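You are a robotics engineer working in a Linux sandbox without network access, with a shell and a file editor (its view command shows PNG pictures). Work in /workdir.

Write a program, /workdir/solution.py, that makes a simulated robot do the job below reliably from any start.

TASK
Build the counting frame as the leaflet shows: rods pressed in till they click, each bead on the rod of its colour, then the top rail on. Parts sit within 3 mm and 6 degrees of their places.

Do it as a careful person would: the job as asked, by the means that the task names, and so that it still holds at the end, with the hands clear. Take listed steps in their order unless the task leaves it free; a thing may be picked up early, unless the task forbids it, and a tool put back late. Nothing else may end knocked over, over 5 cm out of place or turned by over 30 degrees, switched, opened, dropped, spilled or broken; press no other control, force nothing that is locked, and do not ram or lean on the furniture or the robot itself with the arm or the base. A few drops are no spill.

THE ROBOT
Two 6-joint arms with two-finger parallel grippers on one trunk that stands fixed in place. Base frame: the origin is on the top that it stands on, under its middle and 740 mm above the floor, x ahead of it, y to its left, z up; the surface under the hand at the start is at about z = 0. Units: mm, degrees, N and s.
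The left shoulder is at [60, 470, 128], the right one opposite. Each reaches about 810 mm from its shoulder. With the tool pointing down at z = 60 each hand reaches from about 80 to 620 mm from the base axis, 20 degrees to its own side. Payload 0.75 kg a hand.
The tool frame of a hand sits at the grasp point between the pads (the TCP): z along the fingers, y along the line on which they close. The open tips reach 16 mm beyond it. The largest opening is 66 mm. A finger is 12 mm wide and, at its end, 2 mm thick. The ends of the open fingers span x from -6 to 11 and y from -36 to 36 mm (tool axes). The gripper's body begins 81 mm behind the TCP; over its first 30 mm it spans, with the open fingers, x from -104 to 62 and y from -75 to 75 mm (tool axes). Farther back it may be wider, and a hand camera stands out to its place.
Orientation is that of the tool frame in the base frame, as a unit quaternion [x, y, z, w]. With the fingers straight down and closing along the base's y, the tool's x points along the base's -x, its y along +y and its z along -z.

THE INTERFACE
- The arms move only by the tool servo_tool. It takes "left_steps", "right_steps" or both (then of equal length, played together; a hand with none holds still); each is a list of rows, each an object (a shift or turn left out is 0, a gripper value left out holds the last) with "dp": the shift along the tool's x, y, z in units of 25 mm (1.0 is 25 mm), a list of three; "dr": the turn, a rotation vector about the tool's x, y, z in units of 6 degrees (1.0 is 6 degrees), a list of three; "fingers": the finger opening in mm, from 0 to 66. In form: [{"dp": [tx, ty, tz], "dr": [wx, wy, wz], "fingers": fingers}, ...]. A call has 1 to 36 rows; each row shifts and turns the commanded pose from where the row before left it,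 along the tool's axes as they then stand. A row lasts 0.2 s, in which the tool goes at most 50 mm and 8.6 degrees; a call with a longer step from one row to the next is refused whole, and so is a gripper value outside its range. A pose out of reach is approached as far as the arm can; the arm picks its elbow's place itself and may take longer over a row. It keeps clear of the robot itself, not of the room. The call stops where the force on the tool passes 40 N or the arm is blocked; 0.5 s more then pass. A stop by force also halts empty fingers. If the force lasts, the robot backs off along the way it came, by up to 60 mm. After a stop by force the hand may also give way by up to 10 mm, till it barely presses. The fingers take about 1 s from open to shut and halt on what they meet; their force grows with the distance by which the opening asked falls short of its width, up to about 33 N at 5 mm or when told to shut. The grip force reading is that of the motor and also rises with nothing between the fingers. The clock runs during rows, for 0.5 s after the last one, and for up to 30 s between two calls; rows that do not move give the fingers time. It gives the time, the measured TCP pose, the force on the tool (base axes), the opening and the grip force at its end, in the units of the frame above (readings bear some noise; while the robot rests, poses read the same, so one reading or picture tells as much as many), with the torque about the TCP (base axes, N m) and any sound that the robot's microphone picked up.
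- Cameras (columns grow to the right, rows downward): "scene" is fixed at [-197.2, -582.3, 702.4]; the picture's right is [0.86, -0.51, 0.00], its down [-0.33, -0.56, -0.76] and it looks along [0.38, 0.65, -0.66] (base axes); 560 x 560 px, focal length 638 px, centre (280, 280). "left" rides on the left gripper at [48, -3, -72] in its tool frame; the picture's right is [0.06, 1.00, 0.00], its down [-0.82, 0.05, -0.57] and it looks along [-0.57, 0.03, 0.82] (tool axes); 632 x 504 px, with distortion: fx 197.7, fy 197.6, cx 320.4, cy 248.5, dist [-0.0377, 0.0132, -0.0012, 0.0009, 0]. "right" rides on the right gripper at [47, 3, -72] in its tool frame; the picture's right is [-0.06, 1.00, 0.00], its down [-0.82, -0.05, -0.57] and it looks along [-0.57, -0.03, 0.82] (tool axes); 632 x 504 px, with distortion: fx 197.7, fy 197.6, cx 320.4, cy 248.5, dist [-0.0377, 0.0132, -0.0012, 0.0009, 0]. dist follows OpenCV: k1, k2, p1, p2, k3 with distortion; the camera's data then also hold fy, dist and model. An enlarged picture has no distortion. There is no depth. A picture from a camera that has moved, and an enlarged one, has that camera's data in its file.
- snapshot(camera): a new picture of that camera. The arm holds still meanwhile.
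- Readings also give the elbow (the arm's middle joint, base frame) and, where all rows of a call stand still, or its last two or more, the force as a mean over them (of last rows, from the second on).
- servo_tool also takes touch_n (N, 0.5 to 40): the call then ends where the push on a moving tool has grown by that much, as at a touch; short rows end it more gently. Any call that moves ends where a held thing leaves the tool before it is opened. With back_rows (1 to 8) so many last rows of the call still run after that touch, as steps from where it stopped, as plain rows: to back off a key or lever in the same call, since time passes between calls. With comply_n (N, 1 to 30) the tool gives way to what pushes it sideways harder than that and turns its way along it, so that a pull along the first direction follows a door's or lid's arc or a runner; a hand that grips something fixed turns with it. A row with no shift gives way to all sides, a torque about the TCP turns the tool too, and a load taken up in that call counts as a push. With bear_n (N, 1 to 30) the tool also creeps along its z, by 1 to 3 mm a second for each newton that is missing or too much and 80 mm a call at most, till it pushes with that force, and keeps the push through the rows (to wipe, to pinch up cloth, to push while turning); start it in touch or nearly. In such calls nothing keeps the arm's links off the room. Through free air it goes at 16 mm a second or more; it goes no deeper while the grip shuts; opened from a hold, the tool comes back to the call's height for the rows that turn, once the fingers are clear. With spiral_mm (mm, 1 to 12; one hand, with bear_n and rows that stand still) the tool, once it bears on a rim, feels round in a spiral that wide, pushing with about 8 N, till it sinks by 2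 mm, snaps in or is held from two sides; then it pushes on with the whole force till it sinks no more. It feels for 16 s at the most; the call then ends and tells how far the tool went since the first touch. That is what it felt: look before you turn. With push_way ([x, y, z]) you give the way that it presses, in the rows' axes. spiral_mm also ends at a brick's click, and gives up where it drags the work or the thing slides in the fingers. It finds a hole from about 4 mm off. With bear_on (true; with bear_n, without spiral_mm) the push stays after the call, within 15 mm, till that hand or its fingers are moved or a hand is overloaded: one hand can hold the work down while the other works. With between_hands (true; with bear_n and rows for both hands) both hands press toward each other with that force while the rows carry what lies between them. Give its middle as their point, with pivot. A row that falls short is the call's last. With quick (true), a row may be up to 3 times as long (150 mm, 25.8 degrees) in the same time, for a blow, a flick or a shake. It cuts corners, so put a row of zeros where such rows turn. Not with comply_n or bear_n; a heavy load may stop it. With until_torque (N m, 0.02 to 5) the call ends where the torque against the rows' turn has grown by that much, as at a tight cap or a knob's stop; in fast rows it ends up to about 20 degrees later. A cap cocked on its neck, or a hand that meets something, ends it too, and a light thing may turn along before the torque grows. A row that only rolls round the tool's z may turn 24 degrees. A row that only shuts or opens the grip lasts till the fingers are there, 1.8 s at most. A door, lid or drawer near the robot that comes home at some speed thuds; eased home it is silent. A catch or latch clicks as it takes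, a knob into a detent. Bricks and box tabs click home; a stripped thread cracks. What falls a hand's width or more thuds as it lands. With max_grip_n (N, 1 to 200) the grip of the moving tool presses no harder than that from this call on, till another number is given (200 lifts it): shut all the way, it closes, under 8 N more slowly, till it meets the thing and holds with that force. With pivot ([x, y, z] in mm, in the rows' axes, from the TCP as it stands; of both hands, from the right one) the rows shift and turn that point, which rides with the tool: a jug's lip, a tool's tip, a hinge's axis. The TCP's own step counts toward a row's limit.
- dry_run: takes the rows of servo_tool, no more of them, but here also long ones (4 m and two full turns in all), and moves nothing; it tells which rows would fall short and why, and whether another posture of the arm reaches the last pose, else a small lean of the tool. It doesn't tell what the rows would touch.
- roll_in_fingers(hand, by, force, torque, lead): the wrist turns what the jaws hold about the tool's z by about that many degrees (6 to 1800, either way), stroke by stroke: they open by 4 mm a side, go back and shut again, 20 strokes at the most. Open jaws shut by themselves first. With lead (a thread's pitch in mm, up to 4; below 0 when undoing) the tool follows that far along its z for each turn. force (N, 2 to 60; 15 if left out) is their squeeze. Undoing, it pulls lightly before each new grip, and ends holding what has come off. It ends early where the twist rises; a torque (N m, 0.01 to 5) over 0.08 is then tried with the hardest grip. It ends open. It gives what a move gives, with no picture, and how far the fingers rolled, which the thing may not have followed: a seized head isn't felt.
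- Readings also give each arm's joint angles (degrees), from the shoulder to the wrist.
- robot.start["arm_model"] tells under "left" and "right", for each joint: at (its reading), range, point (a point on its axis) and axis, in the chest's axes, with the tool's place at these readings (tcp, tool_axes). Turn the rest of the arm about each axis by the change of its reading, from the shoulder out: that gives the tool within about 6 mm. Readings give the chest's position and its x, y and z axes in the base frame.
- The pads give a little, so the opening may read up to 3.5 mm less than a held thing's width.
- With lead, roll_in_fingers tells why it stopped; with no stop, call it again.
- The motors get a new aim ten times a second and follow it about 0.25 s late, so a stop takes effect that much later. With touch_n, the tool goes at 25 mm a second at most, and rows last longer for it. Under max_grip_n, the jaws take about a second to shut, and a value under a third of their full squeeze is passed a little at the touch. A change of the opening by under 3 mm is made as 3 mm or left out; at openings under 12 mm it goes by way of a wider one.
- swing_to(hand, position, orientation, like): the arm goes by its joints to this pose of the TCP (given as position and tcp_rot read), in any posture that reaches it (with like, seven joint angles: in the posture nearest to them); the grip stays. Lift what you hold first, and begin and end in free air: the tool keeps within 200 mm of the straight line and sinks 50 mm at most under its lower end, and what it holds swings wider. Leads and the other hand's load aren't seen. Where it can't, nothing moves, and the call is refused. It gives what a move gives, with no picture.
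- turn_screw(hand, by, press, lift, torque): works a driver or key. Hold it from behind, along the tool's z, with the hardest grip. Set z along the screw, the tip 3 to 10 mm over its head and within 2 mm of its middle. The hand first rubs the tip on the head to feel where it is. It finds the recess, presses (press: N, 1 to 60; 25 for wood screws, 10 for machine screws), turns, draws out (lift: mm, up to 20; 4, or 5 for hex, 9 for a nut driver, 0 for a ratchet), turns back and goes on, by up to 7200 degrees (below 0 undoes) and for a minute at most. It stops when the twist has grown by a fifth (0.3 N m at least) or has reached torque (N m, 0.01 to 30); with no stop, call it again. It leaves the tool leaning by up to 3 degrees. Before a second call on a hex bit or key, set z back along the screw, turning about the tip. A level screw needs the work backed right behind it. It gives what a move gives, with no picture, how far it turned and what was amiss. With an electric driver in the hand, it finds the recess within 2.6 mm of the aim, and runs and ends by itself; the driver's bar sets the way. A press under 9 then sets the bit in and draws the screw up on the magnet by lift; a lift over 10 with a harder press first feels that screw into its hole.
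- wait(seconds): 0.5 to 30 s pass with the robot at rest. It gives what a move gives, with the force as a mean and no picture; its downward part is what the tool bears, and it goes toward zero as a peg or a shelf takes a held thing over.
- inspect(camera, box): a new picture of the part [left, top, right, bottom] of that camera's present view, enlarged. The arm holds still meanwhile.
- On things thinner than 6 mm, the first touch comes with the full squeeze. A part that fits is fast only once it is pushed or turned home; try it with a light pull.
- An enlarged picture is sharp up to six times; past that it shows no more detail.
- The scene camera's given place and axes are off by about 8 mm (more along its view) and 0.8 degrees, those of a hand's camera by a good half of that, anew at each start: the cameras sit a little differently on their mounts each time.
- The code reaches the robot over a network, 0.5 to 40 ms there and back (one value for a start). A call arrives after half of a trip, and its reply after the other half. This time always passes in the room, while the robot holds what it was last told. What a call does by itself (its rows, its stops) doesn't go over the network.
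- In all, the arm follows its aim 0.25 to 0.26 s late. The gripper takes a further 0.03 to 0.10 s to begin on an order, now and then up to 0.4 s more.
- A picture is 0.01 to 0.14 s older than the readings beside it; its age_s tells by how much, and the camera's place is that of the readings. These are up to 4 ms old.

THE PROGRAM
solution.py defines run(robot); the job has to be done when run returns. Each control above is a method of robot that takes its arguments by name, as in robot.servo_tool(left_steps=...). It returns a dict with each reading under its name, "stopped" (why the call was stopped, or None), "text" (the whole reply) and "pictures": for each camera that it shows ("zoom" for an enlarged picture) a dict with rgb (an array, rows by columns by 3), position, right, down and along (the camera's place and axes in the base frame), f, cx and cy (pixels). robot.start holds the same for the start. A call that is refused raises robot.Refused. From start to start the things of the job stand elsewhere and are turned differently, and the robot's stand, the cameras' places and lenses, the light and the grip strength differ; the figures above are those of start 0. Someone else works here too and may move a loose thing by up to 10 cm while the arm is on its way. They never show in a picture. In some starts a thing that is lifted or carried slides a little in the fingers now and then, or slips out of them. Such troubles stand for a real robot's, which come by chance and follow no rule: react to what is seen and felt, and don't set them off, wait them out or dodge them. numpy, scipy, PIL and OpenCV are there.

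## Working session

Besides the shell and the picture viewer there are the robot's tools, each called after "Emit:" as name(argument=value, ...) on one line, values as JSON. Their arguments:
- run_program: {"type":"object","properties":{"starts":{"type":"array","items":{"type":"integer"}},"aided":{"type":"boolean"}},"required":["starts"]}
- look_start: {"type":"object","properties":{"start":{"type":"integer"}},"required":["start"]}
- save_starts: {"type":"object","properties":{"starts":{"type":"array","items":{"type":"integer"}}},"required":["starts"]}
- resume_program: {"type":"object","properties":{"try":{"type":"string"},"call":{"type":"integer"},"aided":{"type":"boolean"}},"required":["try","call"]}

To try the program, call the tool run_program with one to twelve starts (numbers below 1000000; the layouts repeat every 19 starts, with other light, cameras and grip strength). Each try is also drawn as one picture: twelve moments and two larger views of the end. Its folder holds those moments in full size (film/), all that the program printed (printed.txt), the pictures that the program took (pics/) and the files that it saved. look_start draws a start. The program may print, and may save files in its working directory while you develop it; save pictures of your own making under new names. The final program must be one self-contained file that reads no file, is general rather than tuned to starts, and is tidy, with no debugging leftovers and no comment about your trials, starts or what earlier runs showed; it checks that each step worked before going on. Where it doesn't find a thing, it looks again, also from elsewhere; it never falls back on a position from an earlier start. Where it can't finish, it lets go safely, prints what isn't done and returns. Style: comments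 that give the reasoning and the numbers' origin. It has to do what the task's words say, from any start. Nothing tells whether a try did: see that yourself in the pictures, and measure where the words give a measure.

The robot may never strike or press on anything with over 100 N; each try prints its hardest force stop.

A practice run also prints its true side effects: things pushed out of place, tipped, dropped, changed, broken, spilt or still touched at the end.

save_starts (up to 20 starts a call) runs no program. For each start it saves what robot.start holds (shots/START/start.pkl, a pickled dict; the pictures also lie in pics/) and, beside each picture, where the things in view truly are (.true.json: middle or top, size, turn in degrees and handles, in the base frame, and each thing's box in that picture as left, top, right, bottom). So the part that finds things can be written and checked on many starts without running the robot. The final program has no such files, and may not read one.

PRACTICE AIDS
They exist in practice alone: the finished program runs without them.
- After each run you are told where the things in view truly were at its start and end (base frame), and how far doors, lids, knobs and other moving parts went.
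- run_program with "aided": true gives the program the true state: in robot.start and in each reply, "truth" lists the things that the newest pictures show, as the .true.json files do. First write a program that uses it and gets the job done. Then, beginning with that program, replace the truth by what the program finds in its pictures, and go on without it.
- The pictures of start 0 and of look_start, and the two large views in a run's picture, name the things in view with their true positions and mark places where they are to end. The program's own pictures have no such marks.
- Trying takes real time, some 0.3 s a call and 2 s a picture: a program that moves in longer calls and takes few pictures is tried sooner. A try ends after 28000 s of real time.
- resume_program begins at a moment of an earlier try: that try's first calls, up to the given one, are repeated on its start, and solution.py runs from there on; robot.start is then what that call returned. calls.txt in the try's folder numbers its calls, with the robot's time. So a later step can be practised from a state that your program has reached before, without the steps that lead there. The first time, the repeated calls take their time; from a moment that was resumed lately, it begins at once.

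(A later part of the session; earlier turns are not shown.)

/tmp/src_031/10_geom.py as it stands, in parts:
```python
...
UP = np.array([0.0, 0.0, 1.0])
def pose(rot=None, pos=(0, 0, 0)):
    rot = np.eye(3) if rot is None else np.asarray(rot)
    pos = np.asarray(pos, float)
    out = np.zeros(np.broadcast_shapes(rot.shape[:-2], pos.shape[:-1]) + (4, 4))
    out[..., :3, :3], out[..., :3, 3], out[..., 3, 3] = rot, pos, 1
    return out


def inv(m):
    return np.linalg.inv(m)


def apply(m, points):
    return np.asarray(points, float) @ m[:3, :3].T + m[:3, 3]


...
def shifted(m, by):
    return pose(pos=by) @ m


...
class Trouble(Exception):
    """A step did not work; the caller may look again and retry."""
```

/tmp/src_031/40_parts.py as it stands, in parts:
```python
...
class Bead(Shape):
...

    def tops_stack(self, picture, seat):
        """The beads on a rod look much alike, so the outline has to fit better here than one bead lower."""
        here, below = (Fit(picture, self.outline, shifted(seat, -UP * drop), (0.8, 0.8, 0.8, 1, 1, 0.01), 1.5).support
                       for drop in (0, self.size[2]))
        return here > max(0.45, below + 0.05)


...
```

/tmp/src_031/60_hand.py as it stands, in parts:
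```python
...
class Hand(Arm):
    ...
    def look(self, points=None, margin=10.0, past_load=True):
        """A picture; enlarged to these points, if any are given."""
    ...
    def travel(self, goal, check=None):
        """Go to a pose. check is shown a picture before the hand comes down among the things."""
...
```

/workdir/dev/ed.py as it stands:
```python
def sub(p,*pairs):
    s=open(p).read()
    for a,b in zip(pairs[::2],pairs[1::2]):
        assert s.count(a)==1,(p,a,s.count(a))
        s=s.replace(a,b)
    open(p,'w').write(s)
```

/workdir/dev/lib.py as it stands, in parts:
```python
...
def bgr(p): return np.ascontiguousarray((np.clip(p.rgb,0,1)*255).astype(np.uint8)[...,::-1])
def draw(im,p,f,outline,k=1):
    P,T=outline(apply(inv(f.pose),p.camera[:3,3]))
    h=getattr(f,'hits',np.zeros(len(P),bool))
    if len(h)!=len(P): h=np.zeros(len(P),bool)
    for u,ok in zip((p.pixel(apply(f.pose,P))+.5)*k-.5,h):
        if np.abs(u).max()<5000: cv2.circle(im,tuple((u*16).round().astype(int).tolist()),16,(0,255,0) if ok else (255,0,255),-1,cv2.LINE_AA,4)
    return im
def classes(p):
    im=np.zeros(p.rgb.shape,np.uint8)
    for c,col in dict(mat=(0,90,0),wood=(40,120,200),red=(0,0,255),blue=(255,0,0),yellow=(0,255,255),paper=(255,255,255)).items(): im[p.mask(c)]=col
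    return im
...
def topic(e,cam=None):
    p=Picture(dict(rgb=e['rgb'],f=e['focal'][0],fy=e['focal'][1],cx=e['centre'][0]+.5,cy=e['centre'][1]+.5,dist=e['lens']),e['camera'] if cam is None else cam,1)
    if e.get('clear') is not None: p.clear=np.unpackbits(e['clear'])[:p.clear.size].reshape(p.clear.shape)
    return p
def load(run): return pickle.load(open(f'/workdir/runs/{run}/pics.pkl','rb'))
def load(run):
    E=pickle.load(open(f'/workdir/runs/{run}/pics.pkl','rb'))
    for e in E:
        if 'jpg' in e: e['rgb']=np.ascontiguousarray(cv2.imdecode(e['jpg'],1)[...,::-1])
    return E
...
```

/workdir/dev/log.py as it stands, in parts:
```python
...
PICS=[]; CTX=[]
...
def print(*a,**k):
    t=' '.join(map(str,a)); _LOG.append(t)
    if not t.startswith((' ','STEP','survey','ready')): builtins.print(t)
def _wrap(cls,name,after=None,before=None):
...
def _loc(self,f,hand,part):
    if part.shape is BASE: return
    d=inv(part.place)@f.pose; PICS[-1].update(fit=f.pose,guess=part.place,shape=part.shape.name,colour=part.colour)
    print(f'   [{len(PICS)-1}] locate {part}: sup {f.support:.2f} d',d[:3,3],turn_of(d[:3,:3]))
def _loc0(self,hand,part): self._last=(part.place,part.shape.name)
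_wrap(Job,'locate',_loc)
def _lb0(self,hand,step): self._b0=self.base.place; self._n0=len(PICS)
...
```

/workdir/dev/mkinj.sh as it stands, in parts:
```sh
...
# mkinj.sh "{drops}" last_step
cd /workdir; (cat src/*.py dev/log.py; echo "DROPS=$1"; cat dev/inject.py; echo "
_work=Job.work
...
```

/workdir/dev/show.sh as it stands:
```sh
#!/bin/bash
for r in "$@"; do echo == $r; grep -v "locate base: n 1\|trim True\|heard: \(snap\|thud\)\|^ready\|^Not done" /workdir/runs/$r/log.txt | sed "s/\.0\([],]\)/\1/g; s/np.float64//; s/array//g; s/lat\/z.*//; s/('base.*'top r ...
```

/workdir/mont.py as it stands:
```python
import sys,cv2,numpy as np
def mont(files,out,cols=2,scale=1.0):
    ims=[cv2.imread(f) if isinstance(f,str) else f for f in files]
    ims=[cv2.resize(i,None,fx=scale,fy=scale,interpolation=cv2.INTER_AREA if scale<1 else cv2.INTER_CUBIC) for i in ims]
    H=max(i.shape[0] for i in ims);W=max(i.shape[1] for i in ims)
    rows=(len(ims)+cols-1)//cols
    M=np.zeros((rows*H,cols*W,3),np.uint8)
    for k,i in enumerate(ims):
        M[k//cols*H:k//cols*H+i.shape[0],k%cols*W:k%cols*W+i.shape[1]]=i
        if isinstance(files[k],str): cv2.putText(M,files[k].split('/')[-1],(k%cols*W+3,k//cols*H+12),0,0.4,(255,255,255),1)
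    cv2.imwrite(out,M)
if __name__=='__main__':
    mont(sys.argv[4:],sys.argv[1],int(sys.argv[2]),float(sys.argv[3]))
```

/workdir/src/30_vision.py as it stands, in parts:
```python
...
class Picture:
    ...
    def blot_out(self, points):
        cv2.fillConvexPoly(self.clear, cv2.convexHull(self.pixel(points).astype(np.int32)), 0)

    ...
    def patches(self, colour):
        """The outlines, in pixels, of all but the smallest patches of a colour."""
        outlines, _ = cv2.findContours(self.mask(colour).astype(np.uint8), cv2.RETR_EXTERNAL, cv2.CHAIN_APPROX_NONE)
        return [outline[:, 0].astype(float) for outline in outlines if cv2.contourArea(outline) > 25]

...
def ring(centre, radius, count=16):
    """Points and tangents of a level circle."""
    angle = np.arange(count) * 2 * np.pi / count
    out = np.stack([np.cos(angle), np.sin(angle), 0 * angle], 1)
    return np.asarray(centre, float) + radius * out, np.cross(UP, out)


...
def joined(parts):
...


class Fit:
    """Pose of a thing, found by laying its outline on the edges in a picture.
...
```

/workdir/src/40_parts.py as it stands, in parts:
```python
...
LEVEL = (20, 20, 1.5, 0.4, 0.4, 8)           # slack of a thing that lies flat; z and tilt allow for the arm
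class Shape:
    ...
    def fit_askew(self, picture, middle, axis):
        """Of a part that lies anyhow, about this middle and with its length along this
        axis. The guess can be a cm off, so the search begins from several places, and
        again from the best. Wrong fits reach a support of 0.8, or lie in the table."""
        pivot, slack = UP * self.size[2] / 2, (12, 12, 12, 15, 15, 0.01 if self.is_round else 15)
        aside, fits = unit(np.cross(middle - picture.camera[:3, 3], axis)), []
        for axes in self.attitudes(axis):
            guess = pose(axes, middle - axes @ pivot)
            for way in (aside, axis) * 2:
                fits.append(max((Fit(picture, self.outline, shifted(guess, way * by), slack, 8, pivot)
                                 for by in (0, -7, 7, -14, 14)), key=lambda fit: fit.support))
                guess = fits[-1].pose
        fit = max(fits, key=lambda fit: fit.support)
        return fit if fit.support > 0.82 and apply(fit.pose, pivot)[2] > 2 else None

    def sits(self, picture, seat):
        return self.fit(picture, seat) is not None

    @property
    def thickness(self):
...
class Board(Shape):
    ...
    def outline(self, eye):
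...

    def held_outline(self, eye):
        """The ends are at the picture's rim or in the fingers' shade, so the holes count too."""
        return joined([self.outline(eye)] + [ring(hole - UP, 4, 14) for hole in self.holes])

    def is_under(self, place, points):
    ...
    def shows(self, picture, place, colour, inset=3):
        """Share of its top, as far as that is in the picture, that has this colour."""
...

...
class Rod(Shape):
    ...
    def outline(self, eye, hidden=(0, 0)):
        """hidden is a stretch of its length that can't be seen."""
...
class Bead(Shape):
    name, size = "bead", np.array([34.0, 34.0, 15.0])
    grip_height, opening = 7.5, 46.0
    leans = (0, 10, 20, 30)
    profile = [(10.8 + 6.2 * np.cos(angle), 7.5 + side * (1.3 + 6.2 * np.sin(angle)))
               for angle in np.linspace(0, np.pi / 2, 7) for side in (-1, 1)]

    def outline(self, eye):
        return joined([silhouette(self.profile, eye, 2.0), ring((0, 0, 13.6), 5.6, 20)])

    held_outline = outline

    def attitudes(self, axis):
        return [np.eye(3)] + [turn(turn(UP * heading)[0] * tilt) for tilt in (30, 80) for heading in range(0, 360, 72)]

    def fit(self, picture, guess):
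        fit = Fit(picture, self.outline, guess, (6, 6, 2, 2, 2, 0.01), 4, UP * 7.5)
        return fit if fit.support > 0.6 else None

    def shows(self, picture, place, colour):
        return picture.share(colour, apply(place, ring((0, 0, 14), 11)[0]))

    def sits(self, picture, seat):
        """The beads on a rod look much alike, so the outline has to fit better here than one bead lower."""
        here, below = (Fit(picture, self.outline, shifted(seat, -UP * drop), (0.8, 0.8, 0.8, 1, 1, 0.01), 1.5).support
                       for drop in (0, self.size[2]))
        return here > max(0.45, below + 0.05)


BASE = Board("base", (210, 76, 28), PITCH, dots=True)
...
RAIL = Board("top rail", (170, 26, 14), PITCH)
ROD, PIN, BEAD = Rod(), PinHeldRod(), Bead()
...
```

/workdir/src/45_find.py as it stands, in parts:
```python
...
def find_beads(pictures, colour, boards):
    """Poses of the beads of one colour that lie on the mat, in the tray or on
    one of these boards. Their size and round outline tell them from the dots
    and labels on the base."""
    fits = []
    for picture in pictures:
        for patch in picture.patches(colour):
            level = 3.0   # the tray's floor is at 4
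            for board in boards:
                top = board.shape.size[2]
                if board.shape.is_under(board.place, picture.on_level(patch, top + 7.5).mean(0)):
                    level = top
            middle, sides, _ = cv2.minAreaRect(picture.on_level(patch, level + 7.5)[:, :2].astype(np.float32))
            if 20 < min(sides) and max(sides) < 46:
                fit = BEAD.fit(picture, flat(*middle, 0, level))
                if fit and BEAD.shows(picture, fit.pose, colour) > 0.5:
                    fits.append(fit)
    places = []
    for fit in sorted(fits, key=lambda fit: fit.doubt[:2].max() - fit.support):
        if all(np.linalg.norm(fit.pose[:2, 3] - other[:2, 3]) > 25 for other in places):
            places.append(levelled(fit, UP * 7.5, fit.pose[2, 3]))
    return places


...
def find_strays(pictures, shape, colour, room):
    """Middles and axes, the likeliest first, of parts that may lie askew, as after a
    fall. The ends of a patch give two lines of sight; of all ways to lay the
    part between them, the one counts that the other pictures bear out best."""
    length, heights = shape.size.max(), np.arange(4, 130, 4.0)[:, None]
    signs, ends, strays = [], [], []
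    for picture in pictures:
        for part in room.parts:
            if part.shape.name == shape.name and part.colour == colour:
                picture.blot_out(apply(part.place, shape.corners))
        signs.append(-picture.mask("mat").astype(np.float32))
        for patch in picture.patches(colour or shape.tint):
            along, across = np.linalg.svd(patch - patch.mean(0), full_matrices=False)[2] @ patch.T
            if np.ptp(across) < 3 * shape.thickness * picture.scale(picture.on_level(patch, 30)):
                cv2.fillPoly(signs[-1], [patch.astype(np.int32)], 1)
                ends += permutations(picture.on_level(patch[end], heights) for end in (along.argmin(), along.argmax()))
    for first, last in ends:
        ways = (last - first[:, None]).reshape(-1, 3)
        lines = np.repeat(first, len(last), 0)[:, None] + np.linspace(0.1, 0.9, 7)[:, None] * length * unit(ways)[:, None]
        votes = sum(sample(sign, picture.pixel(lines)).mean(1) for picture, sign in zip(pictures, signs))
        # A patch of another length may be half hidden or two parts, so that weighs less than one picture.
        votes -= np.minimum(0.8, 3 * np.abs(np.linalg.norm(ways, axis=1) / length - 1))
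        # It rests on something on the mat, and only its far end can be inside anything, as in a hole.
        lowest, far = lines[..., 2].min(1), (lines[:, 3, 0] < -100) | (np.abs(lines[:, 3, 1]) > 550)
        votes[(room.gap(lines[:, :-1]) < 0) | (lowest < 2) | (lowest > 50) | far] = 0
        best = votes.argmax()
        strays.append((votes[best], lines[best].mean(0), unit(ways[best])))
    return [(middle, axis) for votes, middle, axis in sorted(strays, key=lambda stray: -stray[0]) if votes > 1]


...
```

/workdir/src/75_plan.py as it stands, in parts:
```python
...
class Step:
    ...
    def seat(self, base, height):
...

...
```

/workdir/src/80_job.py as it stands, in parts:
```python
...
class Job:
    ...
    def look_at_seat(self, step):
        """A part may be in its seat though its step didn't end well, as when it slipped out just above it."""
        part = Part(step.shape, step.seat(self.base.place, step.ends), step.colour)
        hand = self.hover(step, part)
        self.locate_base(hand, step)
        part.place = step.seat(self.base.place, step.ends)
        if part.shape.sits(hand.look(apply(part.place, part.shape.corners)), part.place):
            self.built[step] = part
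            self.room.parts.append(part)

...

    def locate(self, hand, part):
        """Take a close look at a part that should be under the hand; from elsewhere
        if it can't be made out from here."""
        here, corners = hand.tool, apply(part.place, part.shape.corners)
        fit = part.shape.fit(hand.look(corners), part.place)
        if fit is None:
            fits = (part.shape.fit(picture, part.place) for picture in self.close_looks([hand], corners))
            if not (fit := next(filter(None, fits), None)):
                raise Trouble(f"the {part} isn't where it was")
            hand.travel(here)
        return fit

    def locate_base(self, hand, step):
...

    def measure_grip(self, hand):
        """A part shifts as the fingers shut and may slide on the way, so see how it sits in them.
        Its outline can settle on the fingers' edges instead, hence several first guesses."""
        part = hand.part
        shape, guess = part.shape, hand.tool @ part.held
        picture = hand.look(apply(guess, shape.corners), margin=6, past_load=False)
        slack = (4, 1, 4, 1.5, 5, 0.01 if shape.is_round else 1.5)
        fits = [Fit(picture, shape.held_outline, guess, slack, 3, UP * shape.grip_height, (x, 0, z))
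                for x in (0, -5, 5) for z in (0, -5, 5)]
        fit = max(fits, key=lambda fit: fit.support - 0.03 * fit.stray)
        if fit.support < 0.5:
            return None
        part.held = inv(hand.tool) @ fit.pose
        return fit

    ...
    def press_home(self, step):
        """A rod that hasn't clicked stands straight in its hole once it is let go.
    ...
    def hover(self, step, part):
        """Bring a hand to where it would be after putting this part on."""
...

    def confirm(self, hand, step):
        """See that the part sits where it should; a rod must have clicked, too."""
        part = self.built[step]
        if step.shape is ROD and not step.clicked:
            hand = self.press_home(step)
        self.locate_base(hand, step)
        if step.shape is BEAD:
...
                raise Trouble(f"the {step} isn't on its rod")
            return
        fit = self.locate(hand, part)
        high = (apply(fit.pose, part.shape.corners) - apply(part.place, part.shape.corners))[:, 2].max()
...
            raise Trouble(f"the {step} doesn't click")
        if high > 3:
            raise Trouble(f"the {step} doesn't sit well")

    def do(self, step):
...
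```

Emit:
run_program(starts=[5,2,16])

```text
start 5: the program ran to its end; ended at 1342 s after 1254 calls; force stops 0; side effects: none; picture: runs/035_start5/film.png
truly, at the start (base frame, mm): counting frame base middle [244.0, 7.0, 14.0], turned -163.0 degrees; top rail middle [316.0, 139.0, 7.0], turned -162.0 degrees; bead middle [206.0, -164.0, 12.0], turned -124.0 degrees; bead middle [172.0, -209.0, 12.0], turned -124.0 degrees; bead middle [142.0, -255.0, 12.0], turned -124.0 degrees; bead middle [252.0, -192.0, 12.0], turned -124.0 degrees; bead middle [225.0, -241.0, 12.0], turned -124.0 degrees; bead middle [187.0, -290.0, 12.0], turned -124.0 degrees; bead middle [304.0, -227.0, 12.0], turned -124.0 degrees; bead middle [270.0, -277.0, 12.0], turned -124.0 degrees; bead middle [238.0, -322.0, 12.0], turned -124.0 degrees; rod middle [391.0, 347.0, 69.0], turned -120.0 degrees; rod middle [366.0, 304.0, 69.0], turned -120.0 degrees; rod middle [341.0, 261.0, 69.0], turned -120.0 degrees; bead tray middle [221.0, -242.0, 6.0], turned -124.0 degrees; leaflet middle [617.0, 59.0, 133.0], turned -88.0 degrees
truly, at the end (base frame, mm): counting frame base middle [245.0, 8.0, 14.0], turned -164.0 degrees; top rail middle [245.0, 8.0, 123.0], turned -164.0 degrees; bead middle [185.0, -9.0, 81.0], turned -122.0 degrees; bead middle [305.0, 24.0, 51.0], turned 163.0 degrees; bead middle [245.0, 7.0, 36.0], turned -150.0 degrees; bead middle [305.0, 24.0, 36.0], turned -137.0 degrees; bead middle [185.0, -10.0, 51.0], turned 179.0 degrees; bead middle [185.0, -9.0, 36.0], turned -135.0 degrees; bead middle [245.0, 8.0, 51.0], turned -87.0 degrees; bead middle [186.0, -10.0, 66.0], turned -12.0 degrees; bead middle [304.0, 25.0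, 66.0], turned -107.0 degrees; rod middle [245.0, 8.0, 70.0], turned 119.0 degrees; rod middle [185.0, -9.0, 70.0], turned -163.0 degrees; rod middle [305.0, 25.0, 70.0], turned -62.0 degrees; rod block middle [363.0, 306.0, 14.0], turned -120.0 degrees; bead tray middle [221.0, -242.0, 6.0], turned -124.0 degrees
DROP 100 rod [315.  30.  32.]
Looking again: the rod slipped out of the fingers.
DROP 201 rod [256.  12.  12.]
Looking again: the rod slipped out of the fingers.
DROP 103 red bead [316.  31. 134.]
Looking again: the red bead slipped out of the fingers.
DROP 204 red bead [316.  29. 109.]
Looking again: the red bead slipped out of the fingers.
DROP 107 blue bead [257.  12. 135.]
Looking again: the blue bead slipped out of the fingers.
DROP 110 yellow bead [198.  -6. 135.]
Looking again: the yellow bead slipped out of the fingers.
DROP 112 top rail [257.  13. 136.]
Looking again: the top rail slipped out of the fingers.
The counting frame is built.

start 2: the program ran to its end; ended at 1948 s after 1721 calls; force stops 0; side effects: none; picture: runs/035_start2/film.png
truly, at the start (base frame, mm): counting frame base middle [410.0, 34.0, 14.0], turned 24.0 degrees; top rail middle [337.0, 326.0, 7.0], turned 137.0 degrees; bead middle [257.0, -207.0, 12.0], turned -61.0 degrees; bead middle [282.0, -258.0, 12.0], turned -61.0 degrees; bead middle [309.0, -306.0, 12.0], turned -61.0 degrees; bead middle [303.0, -179.0, 12.0], turned -61.0 degrees; bead middle [335.0, -226.0, 12.0], turned -61.0 degrees; bead middle [361.0, -282.0, 12.0], turned -61.0 degrees; bead middle [359.0, -149.0, 12.0], turned -61.0 degrees; bead middle [387.0, -202.0, 12.0], turned -61.0 degrees; bead middle [412.0, -252.0, 12.0], turned -61.0 degrees; rod middle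 [536.0, 359.0, 69.0], turned -94.0 degrees; rod middle [533.0, 309.0, 69.0], turned -94.0 degrees; rod middle [529.0, 259.0, 69.0], turned -94.0 degrees; bead tray middle [333.0, -229.0, 6.0], turned -61.0 degrees; rod block middle [533.0, 309.0, 14.0], turned -94.0 degrees
truly, at the end (base frame, mm): counting frame base middle [412.0, 35.0, 14.0], turned 24.0 degrees; top rail middle [412.0, 35.0, 123.0], turned 23.0 degrees; bead middle [469.0, 60.0, 81.0], turned -36.0 degrees; bead middle [356.0, 10.0, 36.0], turned -34.0 degrees; bead middle [413.0, 35.0, 36.0], turned 84.0 degrees; bead middle [356.0, 10.0, 51.0], turned -97.0 degrees; bead middle [469.0, 59.0, 51.0], turned -80.0 degrees; bead middle [469.0, 59.0, 66.0], turned -80.0 degrees; bead middle [412.0, 35.0, 51.0], turned -109.0 degrees; bead middle [469.0, 60.0, 36.0], turned -37.0 degrees; bead middle [356.0, 10.0, 66.0], turned 7.0 degrees; rod middle [412.0, 35.0, 70.0], turned -83.0 degrees; rod middle [469.0, 60.0, 70.0], turned -128.0 degrees; rod middle [355.0, 10.0, 70.0], turned -75.0 degrees; bead tray middle [334.0, -229.0, 6.0], turned -61.0 degrees; rod block middle [532.0, 310.0, 14.0], turned -93.0 degrees
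DROP 100 rod [360.  18.  32.]
Looking again: the rod slipped out of the fingers.
DROP 201 rod [415.  45.  10.]
Looking again: the rod slipped out of the fingers.
DROP 103 red bead [360.  17. 134.]
Looking again: the red bead slipped out of the fingers.
DROP 204 red bead [359.  17. 108.]
Looking again: the red bead slipped out of the fingers.
DROP 107 blue bead [418.  46. 136.]
Looking again: the blue bead slipped out of the fingers.
DROP 110 yellow bead [473.  71. 136.]
Looking again: the yellow bead slipped out of the fingers.
DROP 112 top rail [418.  45. 135.]
Looking again: the top rail slipped out of the fingers.
Looking again: the top rail is out of reach.
Looking again: the top rail isn't where it was.
Looking again: the top rail is out of reach.
Looking again: the top rail is out of reach.
Not done: top rail.

start 16: the program ran to its end; ended at 1584 s after 1532 calls; force stops 0; side effects: none; picture: runs/035_start16/film.png
truly, at the start (base frame, mm): counting frame base middle [199.0, 250.0, 14.0], turned -82.0 degrees; top rail middle [325.0, -46.0, 7.0], turned 90.0 degrees; bead middle [46.0, -177.0, 12.0], turned -77.0 degrees; bead middle [56.0, -232.0, 12.0], turned -77.0 degrees; bead middle [69.0, -286.0, 12.0], turned -77.0 degrees; bead middle [97.0, -162.0, 12.0], turned -77.0 degrees; bead middle [116.0, -215.0, 12.0], turned -77.0 degrees; bead middle [125.0, -276.0, 12.0], turned -77.0 degrees; bead middle [159.0, -148.0, 12.0], turned -77.0 degrees; bead middle [172.0, -207.0, 12.0], turned -77.0 degrees; bead middle [183.0, -261.0, 12.0], turned -77.0 degrees; rod middle [330.0, 291.0, 69.0], turned -96.0 degrees; rod middle [324.0, 241.0, 69.0], turned -96.0 degrees; rod middle [319.0, 192.0, 69.0], turned -96.0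 degrees; rod block middle [324.0, 241.0, 14.0], turned -96.0 degrees; leaflet middle [489.0, -31.0, 133.0], turned -93.0 degrees
truly, at the end (base frame, mm): counting frame base middle [203.0, 246.0, 14.0], turned -81.0 degrees; top rail middle [203.0, 246.0, 123.0], turned 99.0 degrees; bead middle [212.0, 185.0, 51.0], turned 67.0 degrees; bead middle [194.0, 307.0, 51.0], turned -5.0 degrees; bead middle [203.0, 246.0, 51.0], turned -67.0 degrees; bead middle [192.0, 307.0, 36.0], turned -25.0 degrees; bead middle [212.0, 185.0, 36.0], turned 97.0 degrees; bead middle [213.0, 185.0, 66.0], turned -82.0 degrees; bead middle [203.0, 246.0, 36.0], turned -97.0 degrees; bead middle [213.0, 184.0, 81.0], turned -25.0 degrees; bead middle [193.0, 307.0, 66.0], turned -22.0 degrees; rod middle [212.0, 185.0, 70.0], turned -134.0 degrees; rod middle [203.0, 246.0, 70.0], turned -73.0 degrees; rod middle [193.0, 307.0, 70.0], turned -69.0 degrees; rod block middle [323.0, 244.0, 14.0], turned -96.0 degrees; bead tray middle [113.0, -219.0, 6.0], turned -77.0 degrees
DROP 100 rod [197. 311.  30.]
Looking again: the rod slipped out of the fingers.
DROP 201 rod [207. 249.  13.]
Looking again: the rod slipped out of the fingers.
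DROP 103 red bead [198. 310. 135.]
Looking again: the red bead slipped out of the fingers.
DROP 204 red bead [198. 310. 110.]
Looking again: the red bead slipped out of the fingers.
DROP 107 blue bead [208. 245. 136.]
Looking again: the blue bead slipped out of the fingers.
Looking again: the yellow bead isn't where it was.
DROP 110 yellow bead [219. 185. 135.]
Looking again: the yellow bead slipped out of the fingers.
DROP 112 top rail [209. 245. 134.]
Looking again: the top rail slipped out of the fingers.
The counting frame is built.
```

```bash
cd /workdir; export PYTHONPATH=dev:$PYTHONPATH; W=200 dev/show.sh 035_start2 | sed -n '/DROP 112/,$p' | head -40; grep "seat " runs/035_*/log.txt | cut -c6-
```

```text
DROP 112 top rail [418.  45. 135.]
Looking again: the top rail slipped out of the fingers.
   seat top rail False
   [231] askew top rail [526. 303.  47.] [ 0.52  0.74 -0.43] None
   [232] askew top rail [526. 303.  47.] [ 0.52  0.74 -0.43] ((0.85), ([541.4, 323.2,  36.2]), ([ 0.75, -0.02,  0.66]))
survey: []
STEP top rail t 1530.1
Looking again: the top rail is out of reach.
   seat top rail False
   [249] askew top rail [514. 303.  48.] [ 0.57  0.73 -0.37] ((0.82), ([530.8, 306.2,  47.9]), ([ 0.75, -0.02,  0.66]))
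survey: []
STEP top rail t 1645.5
  pick top rail left lean 30 at [525.58 306.3   43.26] [ 19.  53.  41.   4. 106.  33.]
Looking again: the top rail isn't where it was.
   seat top rail False
   [271] askew top rail [517. 317.  44.] [ 0.43  0.89 -0.19] None
   [272] askew top rail [517. 317.  44.] [ 0.43  0.89 -0.19] None
   [273] askew top rail [517. 317.  44.] [ 0.43  0.89 -0.19] None
   [274] askew top rail [537. 314.  28.] [-0.06 -1.    0.  ] None
   [275] askew top rail [537. 314.  28.] [-0.06 -1.    0.  ] None
   [276] askew top rail [537. 314.  28.] [-0.06 -1.    0.  ] None
   [277] askew top rail [512. 318.  28.] [-0.11 -0.99  0.  ] ((0.83), ([498.1, 331.7,  12. ]), ([ 0.41, -0.01,  0.91]))
survey: []
STEP top rail t 1816.9
Looking again: the top rail is out of reach.
   seat top rail False
   [294] askew top rail [524. 314.  41.] [ 0.44  0.85 -0.27] ((0.84), ([536.4, 323.7,  41.9]), ([ 0.75, -0.02,  0.66]))
survey: []
STEP top rail t 1938.7
Looking again: the top rail is out of reach.
035_start16/log.txt:   seat rod at the red dot True
035_start16/log.txt:   seat rod at the blue dot True
035_start16/log.txt:   seat red bead at the red dot True
035_start16/log.txt:   seat red bead at the red dot True
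035_start16/log.txt:   seat blue bead at the blue dot True
035_start16/log.txt:   seat yellow bead at the yellow dot True
035_start16/log.txt:   seat top rail True
035_start2/log.txt:   seat rod at the red dot True
035_start2/log.txt:   seat rod at the blue dot True
035_start2/log.txt:   seat red bead at the red dot True
035_start2/log.txt:   seat red bead at the red dot True
035_start2/log.txt:   seat blue bead at the blue dot True
035_start2/log.txt:   seat yellow bead at the yellow dot True
035_start2/log.txt:   seat top rail False
035_start2/log.txt:   seat top rail False
035_start2/log.txt:   seat top rail False
035_start2/log.txt:   seat top rail False
035_start5/log.txt:   seat rod at the red dot True
035_start5/log.txt:   seat rod at the blue dot True
035_start5/log.txt:   seat red bead at the red dot True
035_start5/log.txt:   seat red bead at the red dot True
035_start5/log.txt:   seat blue bead at the blue dot True
035_start5/log.txt:   seat yellow bead at the yellow dot True
035_start5/log.txt:   seat top rail True
```

```bash
cd /workdir; export PYTHONPATH=dev:$PYTHONPATH; python - <<'E'
from lib import *
P=load('035_start2'); ims=[]
for i in range(226,233): print(i,P[i]['tag'],P[i].get('shape'))
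base=P[229]['fit']; seat=base@pose(pos=(0,0,116)); p=topic(P[230])
f=Fit(p,RAIL.outline,seat,LEVEL,6); cw=np.abs(RAIL.outline(None)[1][:,1])>.7
print(f.support,f.hits[cw].sum(),RAIL.shows(p,f.pose,'mat'),RAIL.shows(p,f.pose,'wood'),(inv(seat)@f.pose)[:3,3])
ims=[draw(bgr(p),p,f,RAIL.outline),classes(p)]
for i in(232,277):
    class F: pose=P[i]['fit']
    ims.append(draw(bgr(topic(P[i])),topic(P[i]),F,RAIL.outline))
mont(ims,'/workdir/v/a.png',2,1.1)
E
```

```text
226 survey None
227 survey None
228 survey None
229 survey/look_at_seat/locate_base/locate base
230 survey/look_at_seat None
231 survey top rail
232 survey top rail
0.78125 3 0.0 0.9081380367279053 [3.52 0.35 0.02]
```

View /workdir/v/a.png

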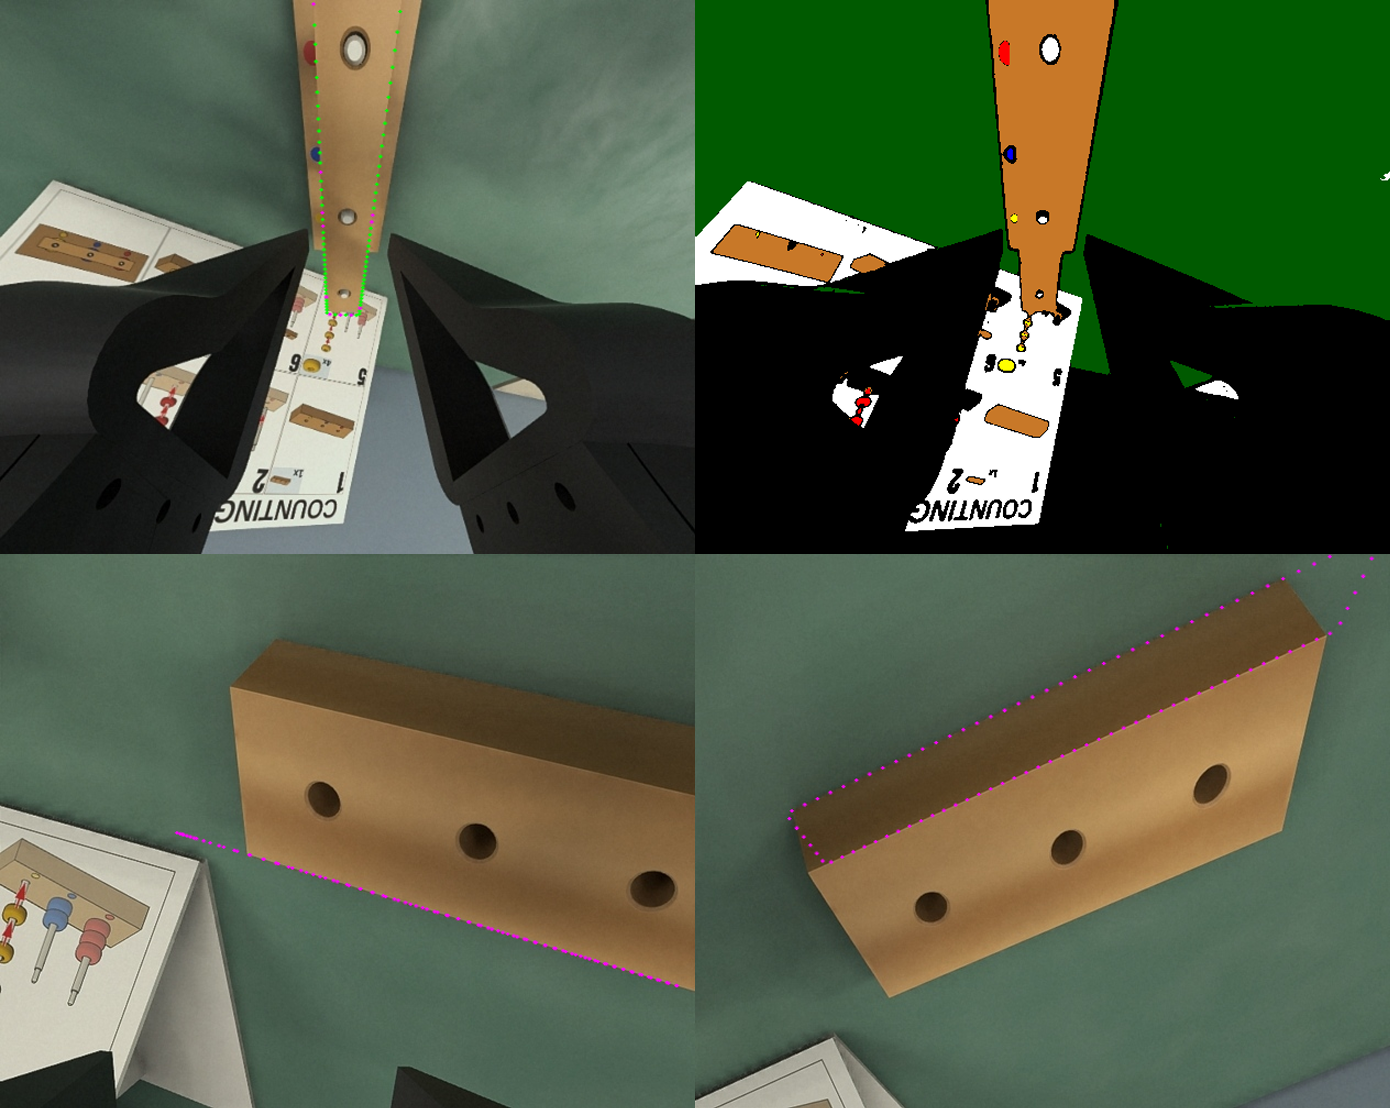

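```bash
cd /workdir; export PYTHONPATH=dev:$PYTHONPATH; python - <<'E'
from ed import sub
sub('src/40_parts.py',
'''
    def sits(self, picture, seat):
        return self.fit(picture, seat) is not None
''','',
'''    def sits(self, picture, seat):''','''    def tops_stack(self, picture, seat):''',
'''fits.append(max((Fit(picture, self.outline, shifted(guess''','''fits.append(max((Fit(picture, self.full_outline, shifted(guess''',
'''    def held_outline(self, eye):
        """The ends are at the picture's rim or in the fingers' shade, so the holes count too."""
        return joined([self.outline(eye)] + [ring(hole - UP, 4, 14) for hole in self.holes])
''','''    def full_outline(self, eye):
        """With the holes, which stand in for ends that can't be seen."""
        return joined([self.outline(eye)] + [ring(hole - UP, 4, 14) for hole in self.holes])

    held_outline = full_outline
''',
'''    def held_outline(self, eye):
        return self.outline(eye, hidden=(self.grip_height - 10, 105))
''','''    full_outline = outline

    def held_outline(self, eye):
        return self.outline(eye, hidden=(self.grip_height - 10, 105))
''',
'''    held_outline = outline
''','''    full_outline = held_outline = outline
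''')
sub('src/45_find.py',
'''    signs, ends, strays = [], [], []
''','''    colour, signs, ends, strays = colour or shape.tint, [], [], []
''',
'''            if part.shape.name == shape.name and part.colour == colour:
                picture.blot_out(apply(part.place, shape.corners))
''','''            if (part.colour or part.shape.tint) == colour:
                picture.blot_out(apply(part.place, part.shape.corners))
''','''picture.patches(colour or shape.tint)''','''picture.patches(colour)''')
sub('src/80_job.py',
'''        hand = self.hover(step, part)
        self.locate_base(hand, step)
        part.place = step.seat(self.base.place, step.ends)
        if part.shape.sits(hand.look(apply(part.place, part.shape.corners)), part.place):
''','''        if self.is_seated(self.hover(step, part), step, part):
''',
'''    def locate(self, hand, part):
        """Take a close look at a part that should be under the hand; from elsewhere
        if it can't be made out from here."""
''','''    def sight(self, hand, part):
        """The fit of a part that should be under the hand, or None. If it can't be
        made out from here, the hand looks from elsewhere and comes back."""
''',
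'''            if not (fit := next(filter(None, fits), None)):
                raise Trouble(f"the {part} isn't where it was")
            hand.travel(here)
        return fit
''','''            if fit := next(filter(None, fits), None):
                hand.travel(here)
        return fit

    def locate(self, hand, part):
        if not (fit := self.sight(hand, part)):
            raise Trouble(f"the {part} isn't where it was")
        return fit
''',
'''    def measure_grip(self, hand):''','''    def is_seated(self, hand, step, part, within=3.0):
        """Whether a hand above a step's seat sees the part in it, no more than so far too high."""
        self.locate_base(hand, step)
        part.place = step.seat(self.base.place, step.ends)
        corners = apply(part.place, part.shape.corners)
        if step.shape is BEAD:
            return BEAD.tops_stack(hand.look(corners), part.place)
        fit = self.sight(hand, part)
        return fit is not None and (apply(fit.pose, part.shape.corners) - corners)[:, 2].max() < within

    def measure_grip(self, hand):''',
'''    def confirm(self, hand, step):
        """See that the part sits where it should; a rod must have clicked, too."""
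        part = self.built[step]
        if step.shape is ROD and not step.clicked:
            hand = self.press_home(step)
        self.locate_base(hand, step)
        if step.shape is BEAD:
            if not BEAD.sits(hand.look(apply(part.place, BEAD.corners)), part.place):
                raise Trouble(f"the {step} isn't on its rod")
            return
        fit = self.locate(hand, part)
        high = (apply(fit.pose, part.shape.corners) - apply(part.place, part.shape.corners))[:, 2].max()
        if step.shape is ROD and not step.clicked and high > 0.7:
            raise Trouble(f"the {step} doesn't click")
        if high > 3:
            raise Trouble(f"the {step} doesn't sit well")
''','''    def confirm(self, hand, step):
        """See that the part sits where it should. A rod stands 1 mm high before it
        clicks, so one that hasn't been heard has to be seen lower than that."""
        if step.shape is ROD and not step.clicked:
            hand = self.press_home(step)
        if not self.is_seated(hand, step, self.built[step], 0.7 if step.shape is ROD and not step.clicked else 3):
            raise Trouble(f"the {step} isn't in its seat")
''')
sub('dev/log.py',"    if part.shape is BASE: return\n","    if part.shape is BASE: return\n    if f is None: print(f'   [{len(PICS)-1}] locate {part}: NONE'); return\n","_wrap(Job,'locate',_loc)","_wrap(Job,'sight',_loc)")
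E
grep -h "lower.*click" runs/035_*/log.txt | cut -c1-150 | grep -B0 "click True" | head -20; grep -A8 "seat rod" runs/035_start2/log.txt | cut -c1-260 | grep -v ^survey
```

```text
   lower 6.8 click True F [ 0.3  2.2 22.4] lat/z/Fz/est: 0.1/-0/2/5 0.1/-0/9/9 0.2/-0/16/16 0.8/-1/22/18 tilt [ 0.27  0.19 -0.03]
--
   lower 7.2 click True F [ 0.4 -2.1 22.1] lat/z/Fz/est: 0.1/-0/4/4 0.3/0/8/9 0.3/-0/14/14 0.3/-1/22/16 tilt [0.19 0.09 0.01]
--
   lower 5.7 click True F [-0.6  1.3 18.6] lat/z/Fz/est: 1.0/2/4/1 1.0/2/8/5 1.0/2/11/9 1.1/2/15/13 0.9/1/19/15 tilt [ 0.32 -0.16 -0.8 ]
--
   lower 7.6 click True F [-1.1  2.3 16.5] lat/z/Fz/est: 1.1/-0/1/3 1.2/-0/5/5 1.3/-0/10/8 1.4/-0/10/11 1.7/-0/16/13 tilt [-0.2   0.01 -0.  ]
--
   lower 6.7 click True F [-10.6  12.8   8.6] lat/z/Fz/est: 0.9/0/-0/3 1.2/0/7/4 1.3/-0/6/7 1.2/-0/11/10 0.3/-1/9/12 tilt [ 0.23  0.18 -0.  ]
--
   lower 5.1 click True F [ 2.1 -3.  18.7] lat/z/Fz/est: 1.2/1/-1/1 0.2/1/6/4 0.8/1/9/6 0.8/1/10/9 0.9/1/14/11 0.4/0/19/14 tilt [-0.02  0.11 -0.09]
--
   lower 6.0 click True F [ 2.7 -2.6 17.1] lat/z/Fz/est: 0.5/-1/5/2 0.5/-1/1/5 0.5/-1/7/8 0.6/-1/15/11 0.9/-2/17/13 tilt [ 0.19 -0.11 -0.03]
--
   lower 6.7 click True F [-0.1 -1.3 17.5] lat/z/Fz/est: 1.8/-0/9/3 0.6/0/2/4 0.6/0/6/7 0.7/0/10/9 0.7/-0/12/12 0.6/-1/18/14 tilt [-0.26 -0.02  0.  ]
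--
   lower 5.0 click True F [-1.9  7.3 12.4] lat/z/Fz/est: 1.3/2/2/2 0.5/1/5/4 0.5/1/8/7 0.6/1/14/10 0.2/-0/12/12 tilt [ 0.01 -0.05 -0.25]
   seat rod at the red dot True
STEP rod at the red dot t 284.8
  pick rod left lean 0 at [359.75  17.89   8.  ] [56. 41. 45.  5. 93. -6.]
   [45] locate rod: sup 1.00 d [-0.17 -0.02  0.18] [ 0.11 -0.15  0.  ]
   trim True [ 0.22  0.71 -0.19] [ 0.36 -0.03 -0.12]
   !! send ['do', 'confirm', 'press_home', 'lower'] True None ['heard: snap'] t 299.3 [359.51  18.66 131.19]
   lower 7.6 click True F [-1.1  2.3 16.5] lat/z/Fz/est: 1.1/-0/1/3 1.2/-0/5/5 1.3/-0/10/8 1.4/-0/10/11 1.7/-0/16/13 tilt [-0.2   0.01 -0.  ]
   [46] locate base: n 1 d [ 0.12 -0.4   0.  ] 0.18
--
   seat rod at the blue dot True
STEP rod at the blue dot t 442.7
  pick rod left lean 10 at [415.36  44.25   8.  ] [50. 34. 58.  5. 77.  3.]
   [68] locate rod: sup 1.00 d [-0.11  0.14  0.99] [-0.01  0.52  0.  ]
   trim True [-0.05  0.31 -0.96] [ 0.25 -0.04  0.08]
   !! send ['do', 'confirm', 'press_home', 'lower'] True None ['heard: snap'] t 457.2 [415.22  44.48 132.18]
   lower 6.7 click True F [-10.6  12.8   8.6] lat/z/Fz/est: 0.9/0/-0/3 1.2/0/7/4 1.3/-0/6/7 1.2/-0/11/10 0.3/-1/9/12 tilt [ 0.23  0.18 -0.  ]
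   [69] locate base: n 1 d [ 0.03 -0.01  0.  ] 0.04
```

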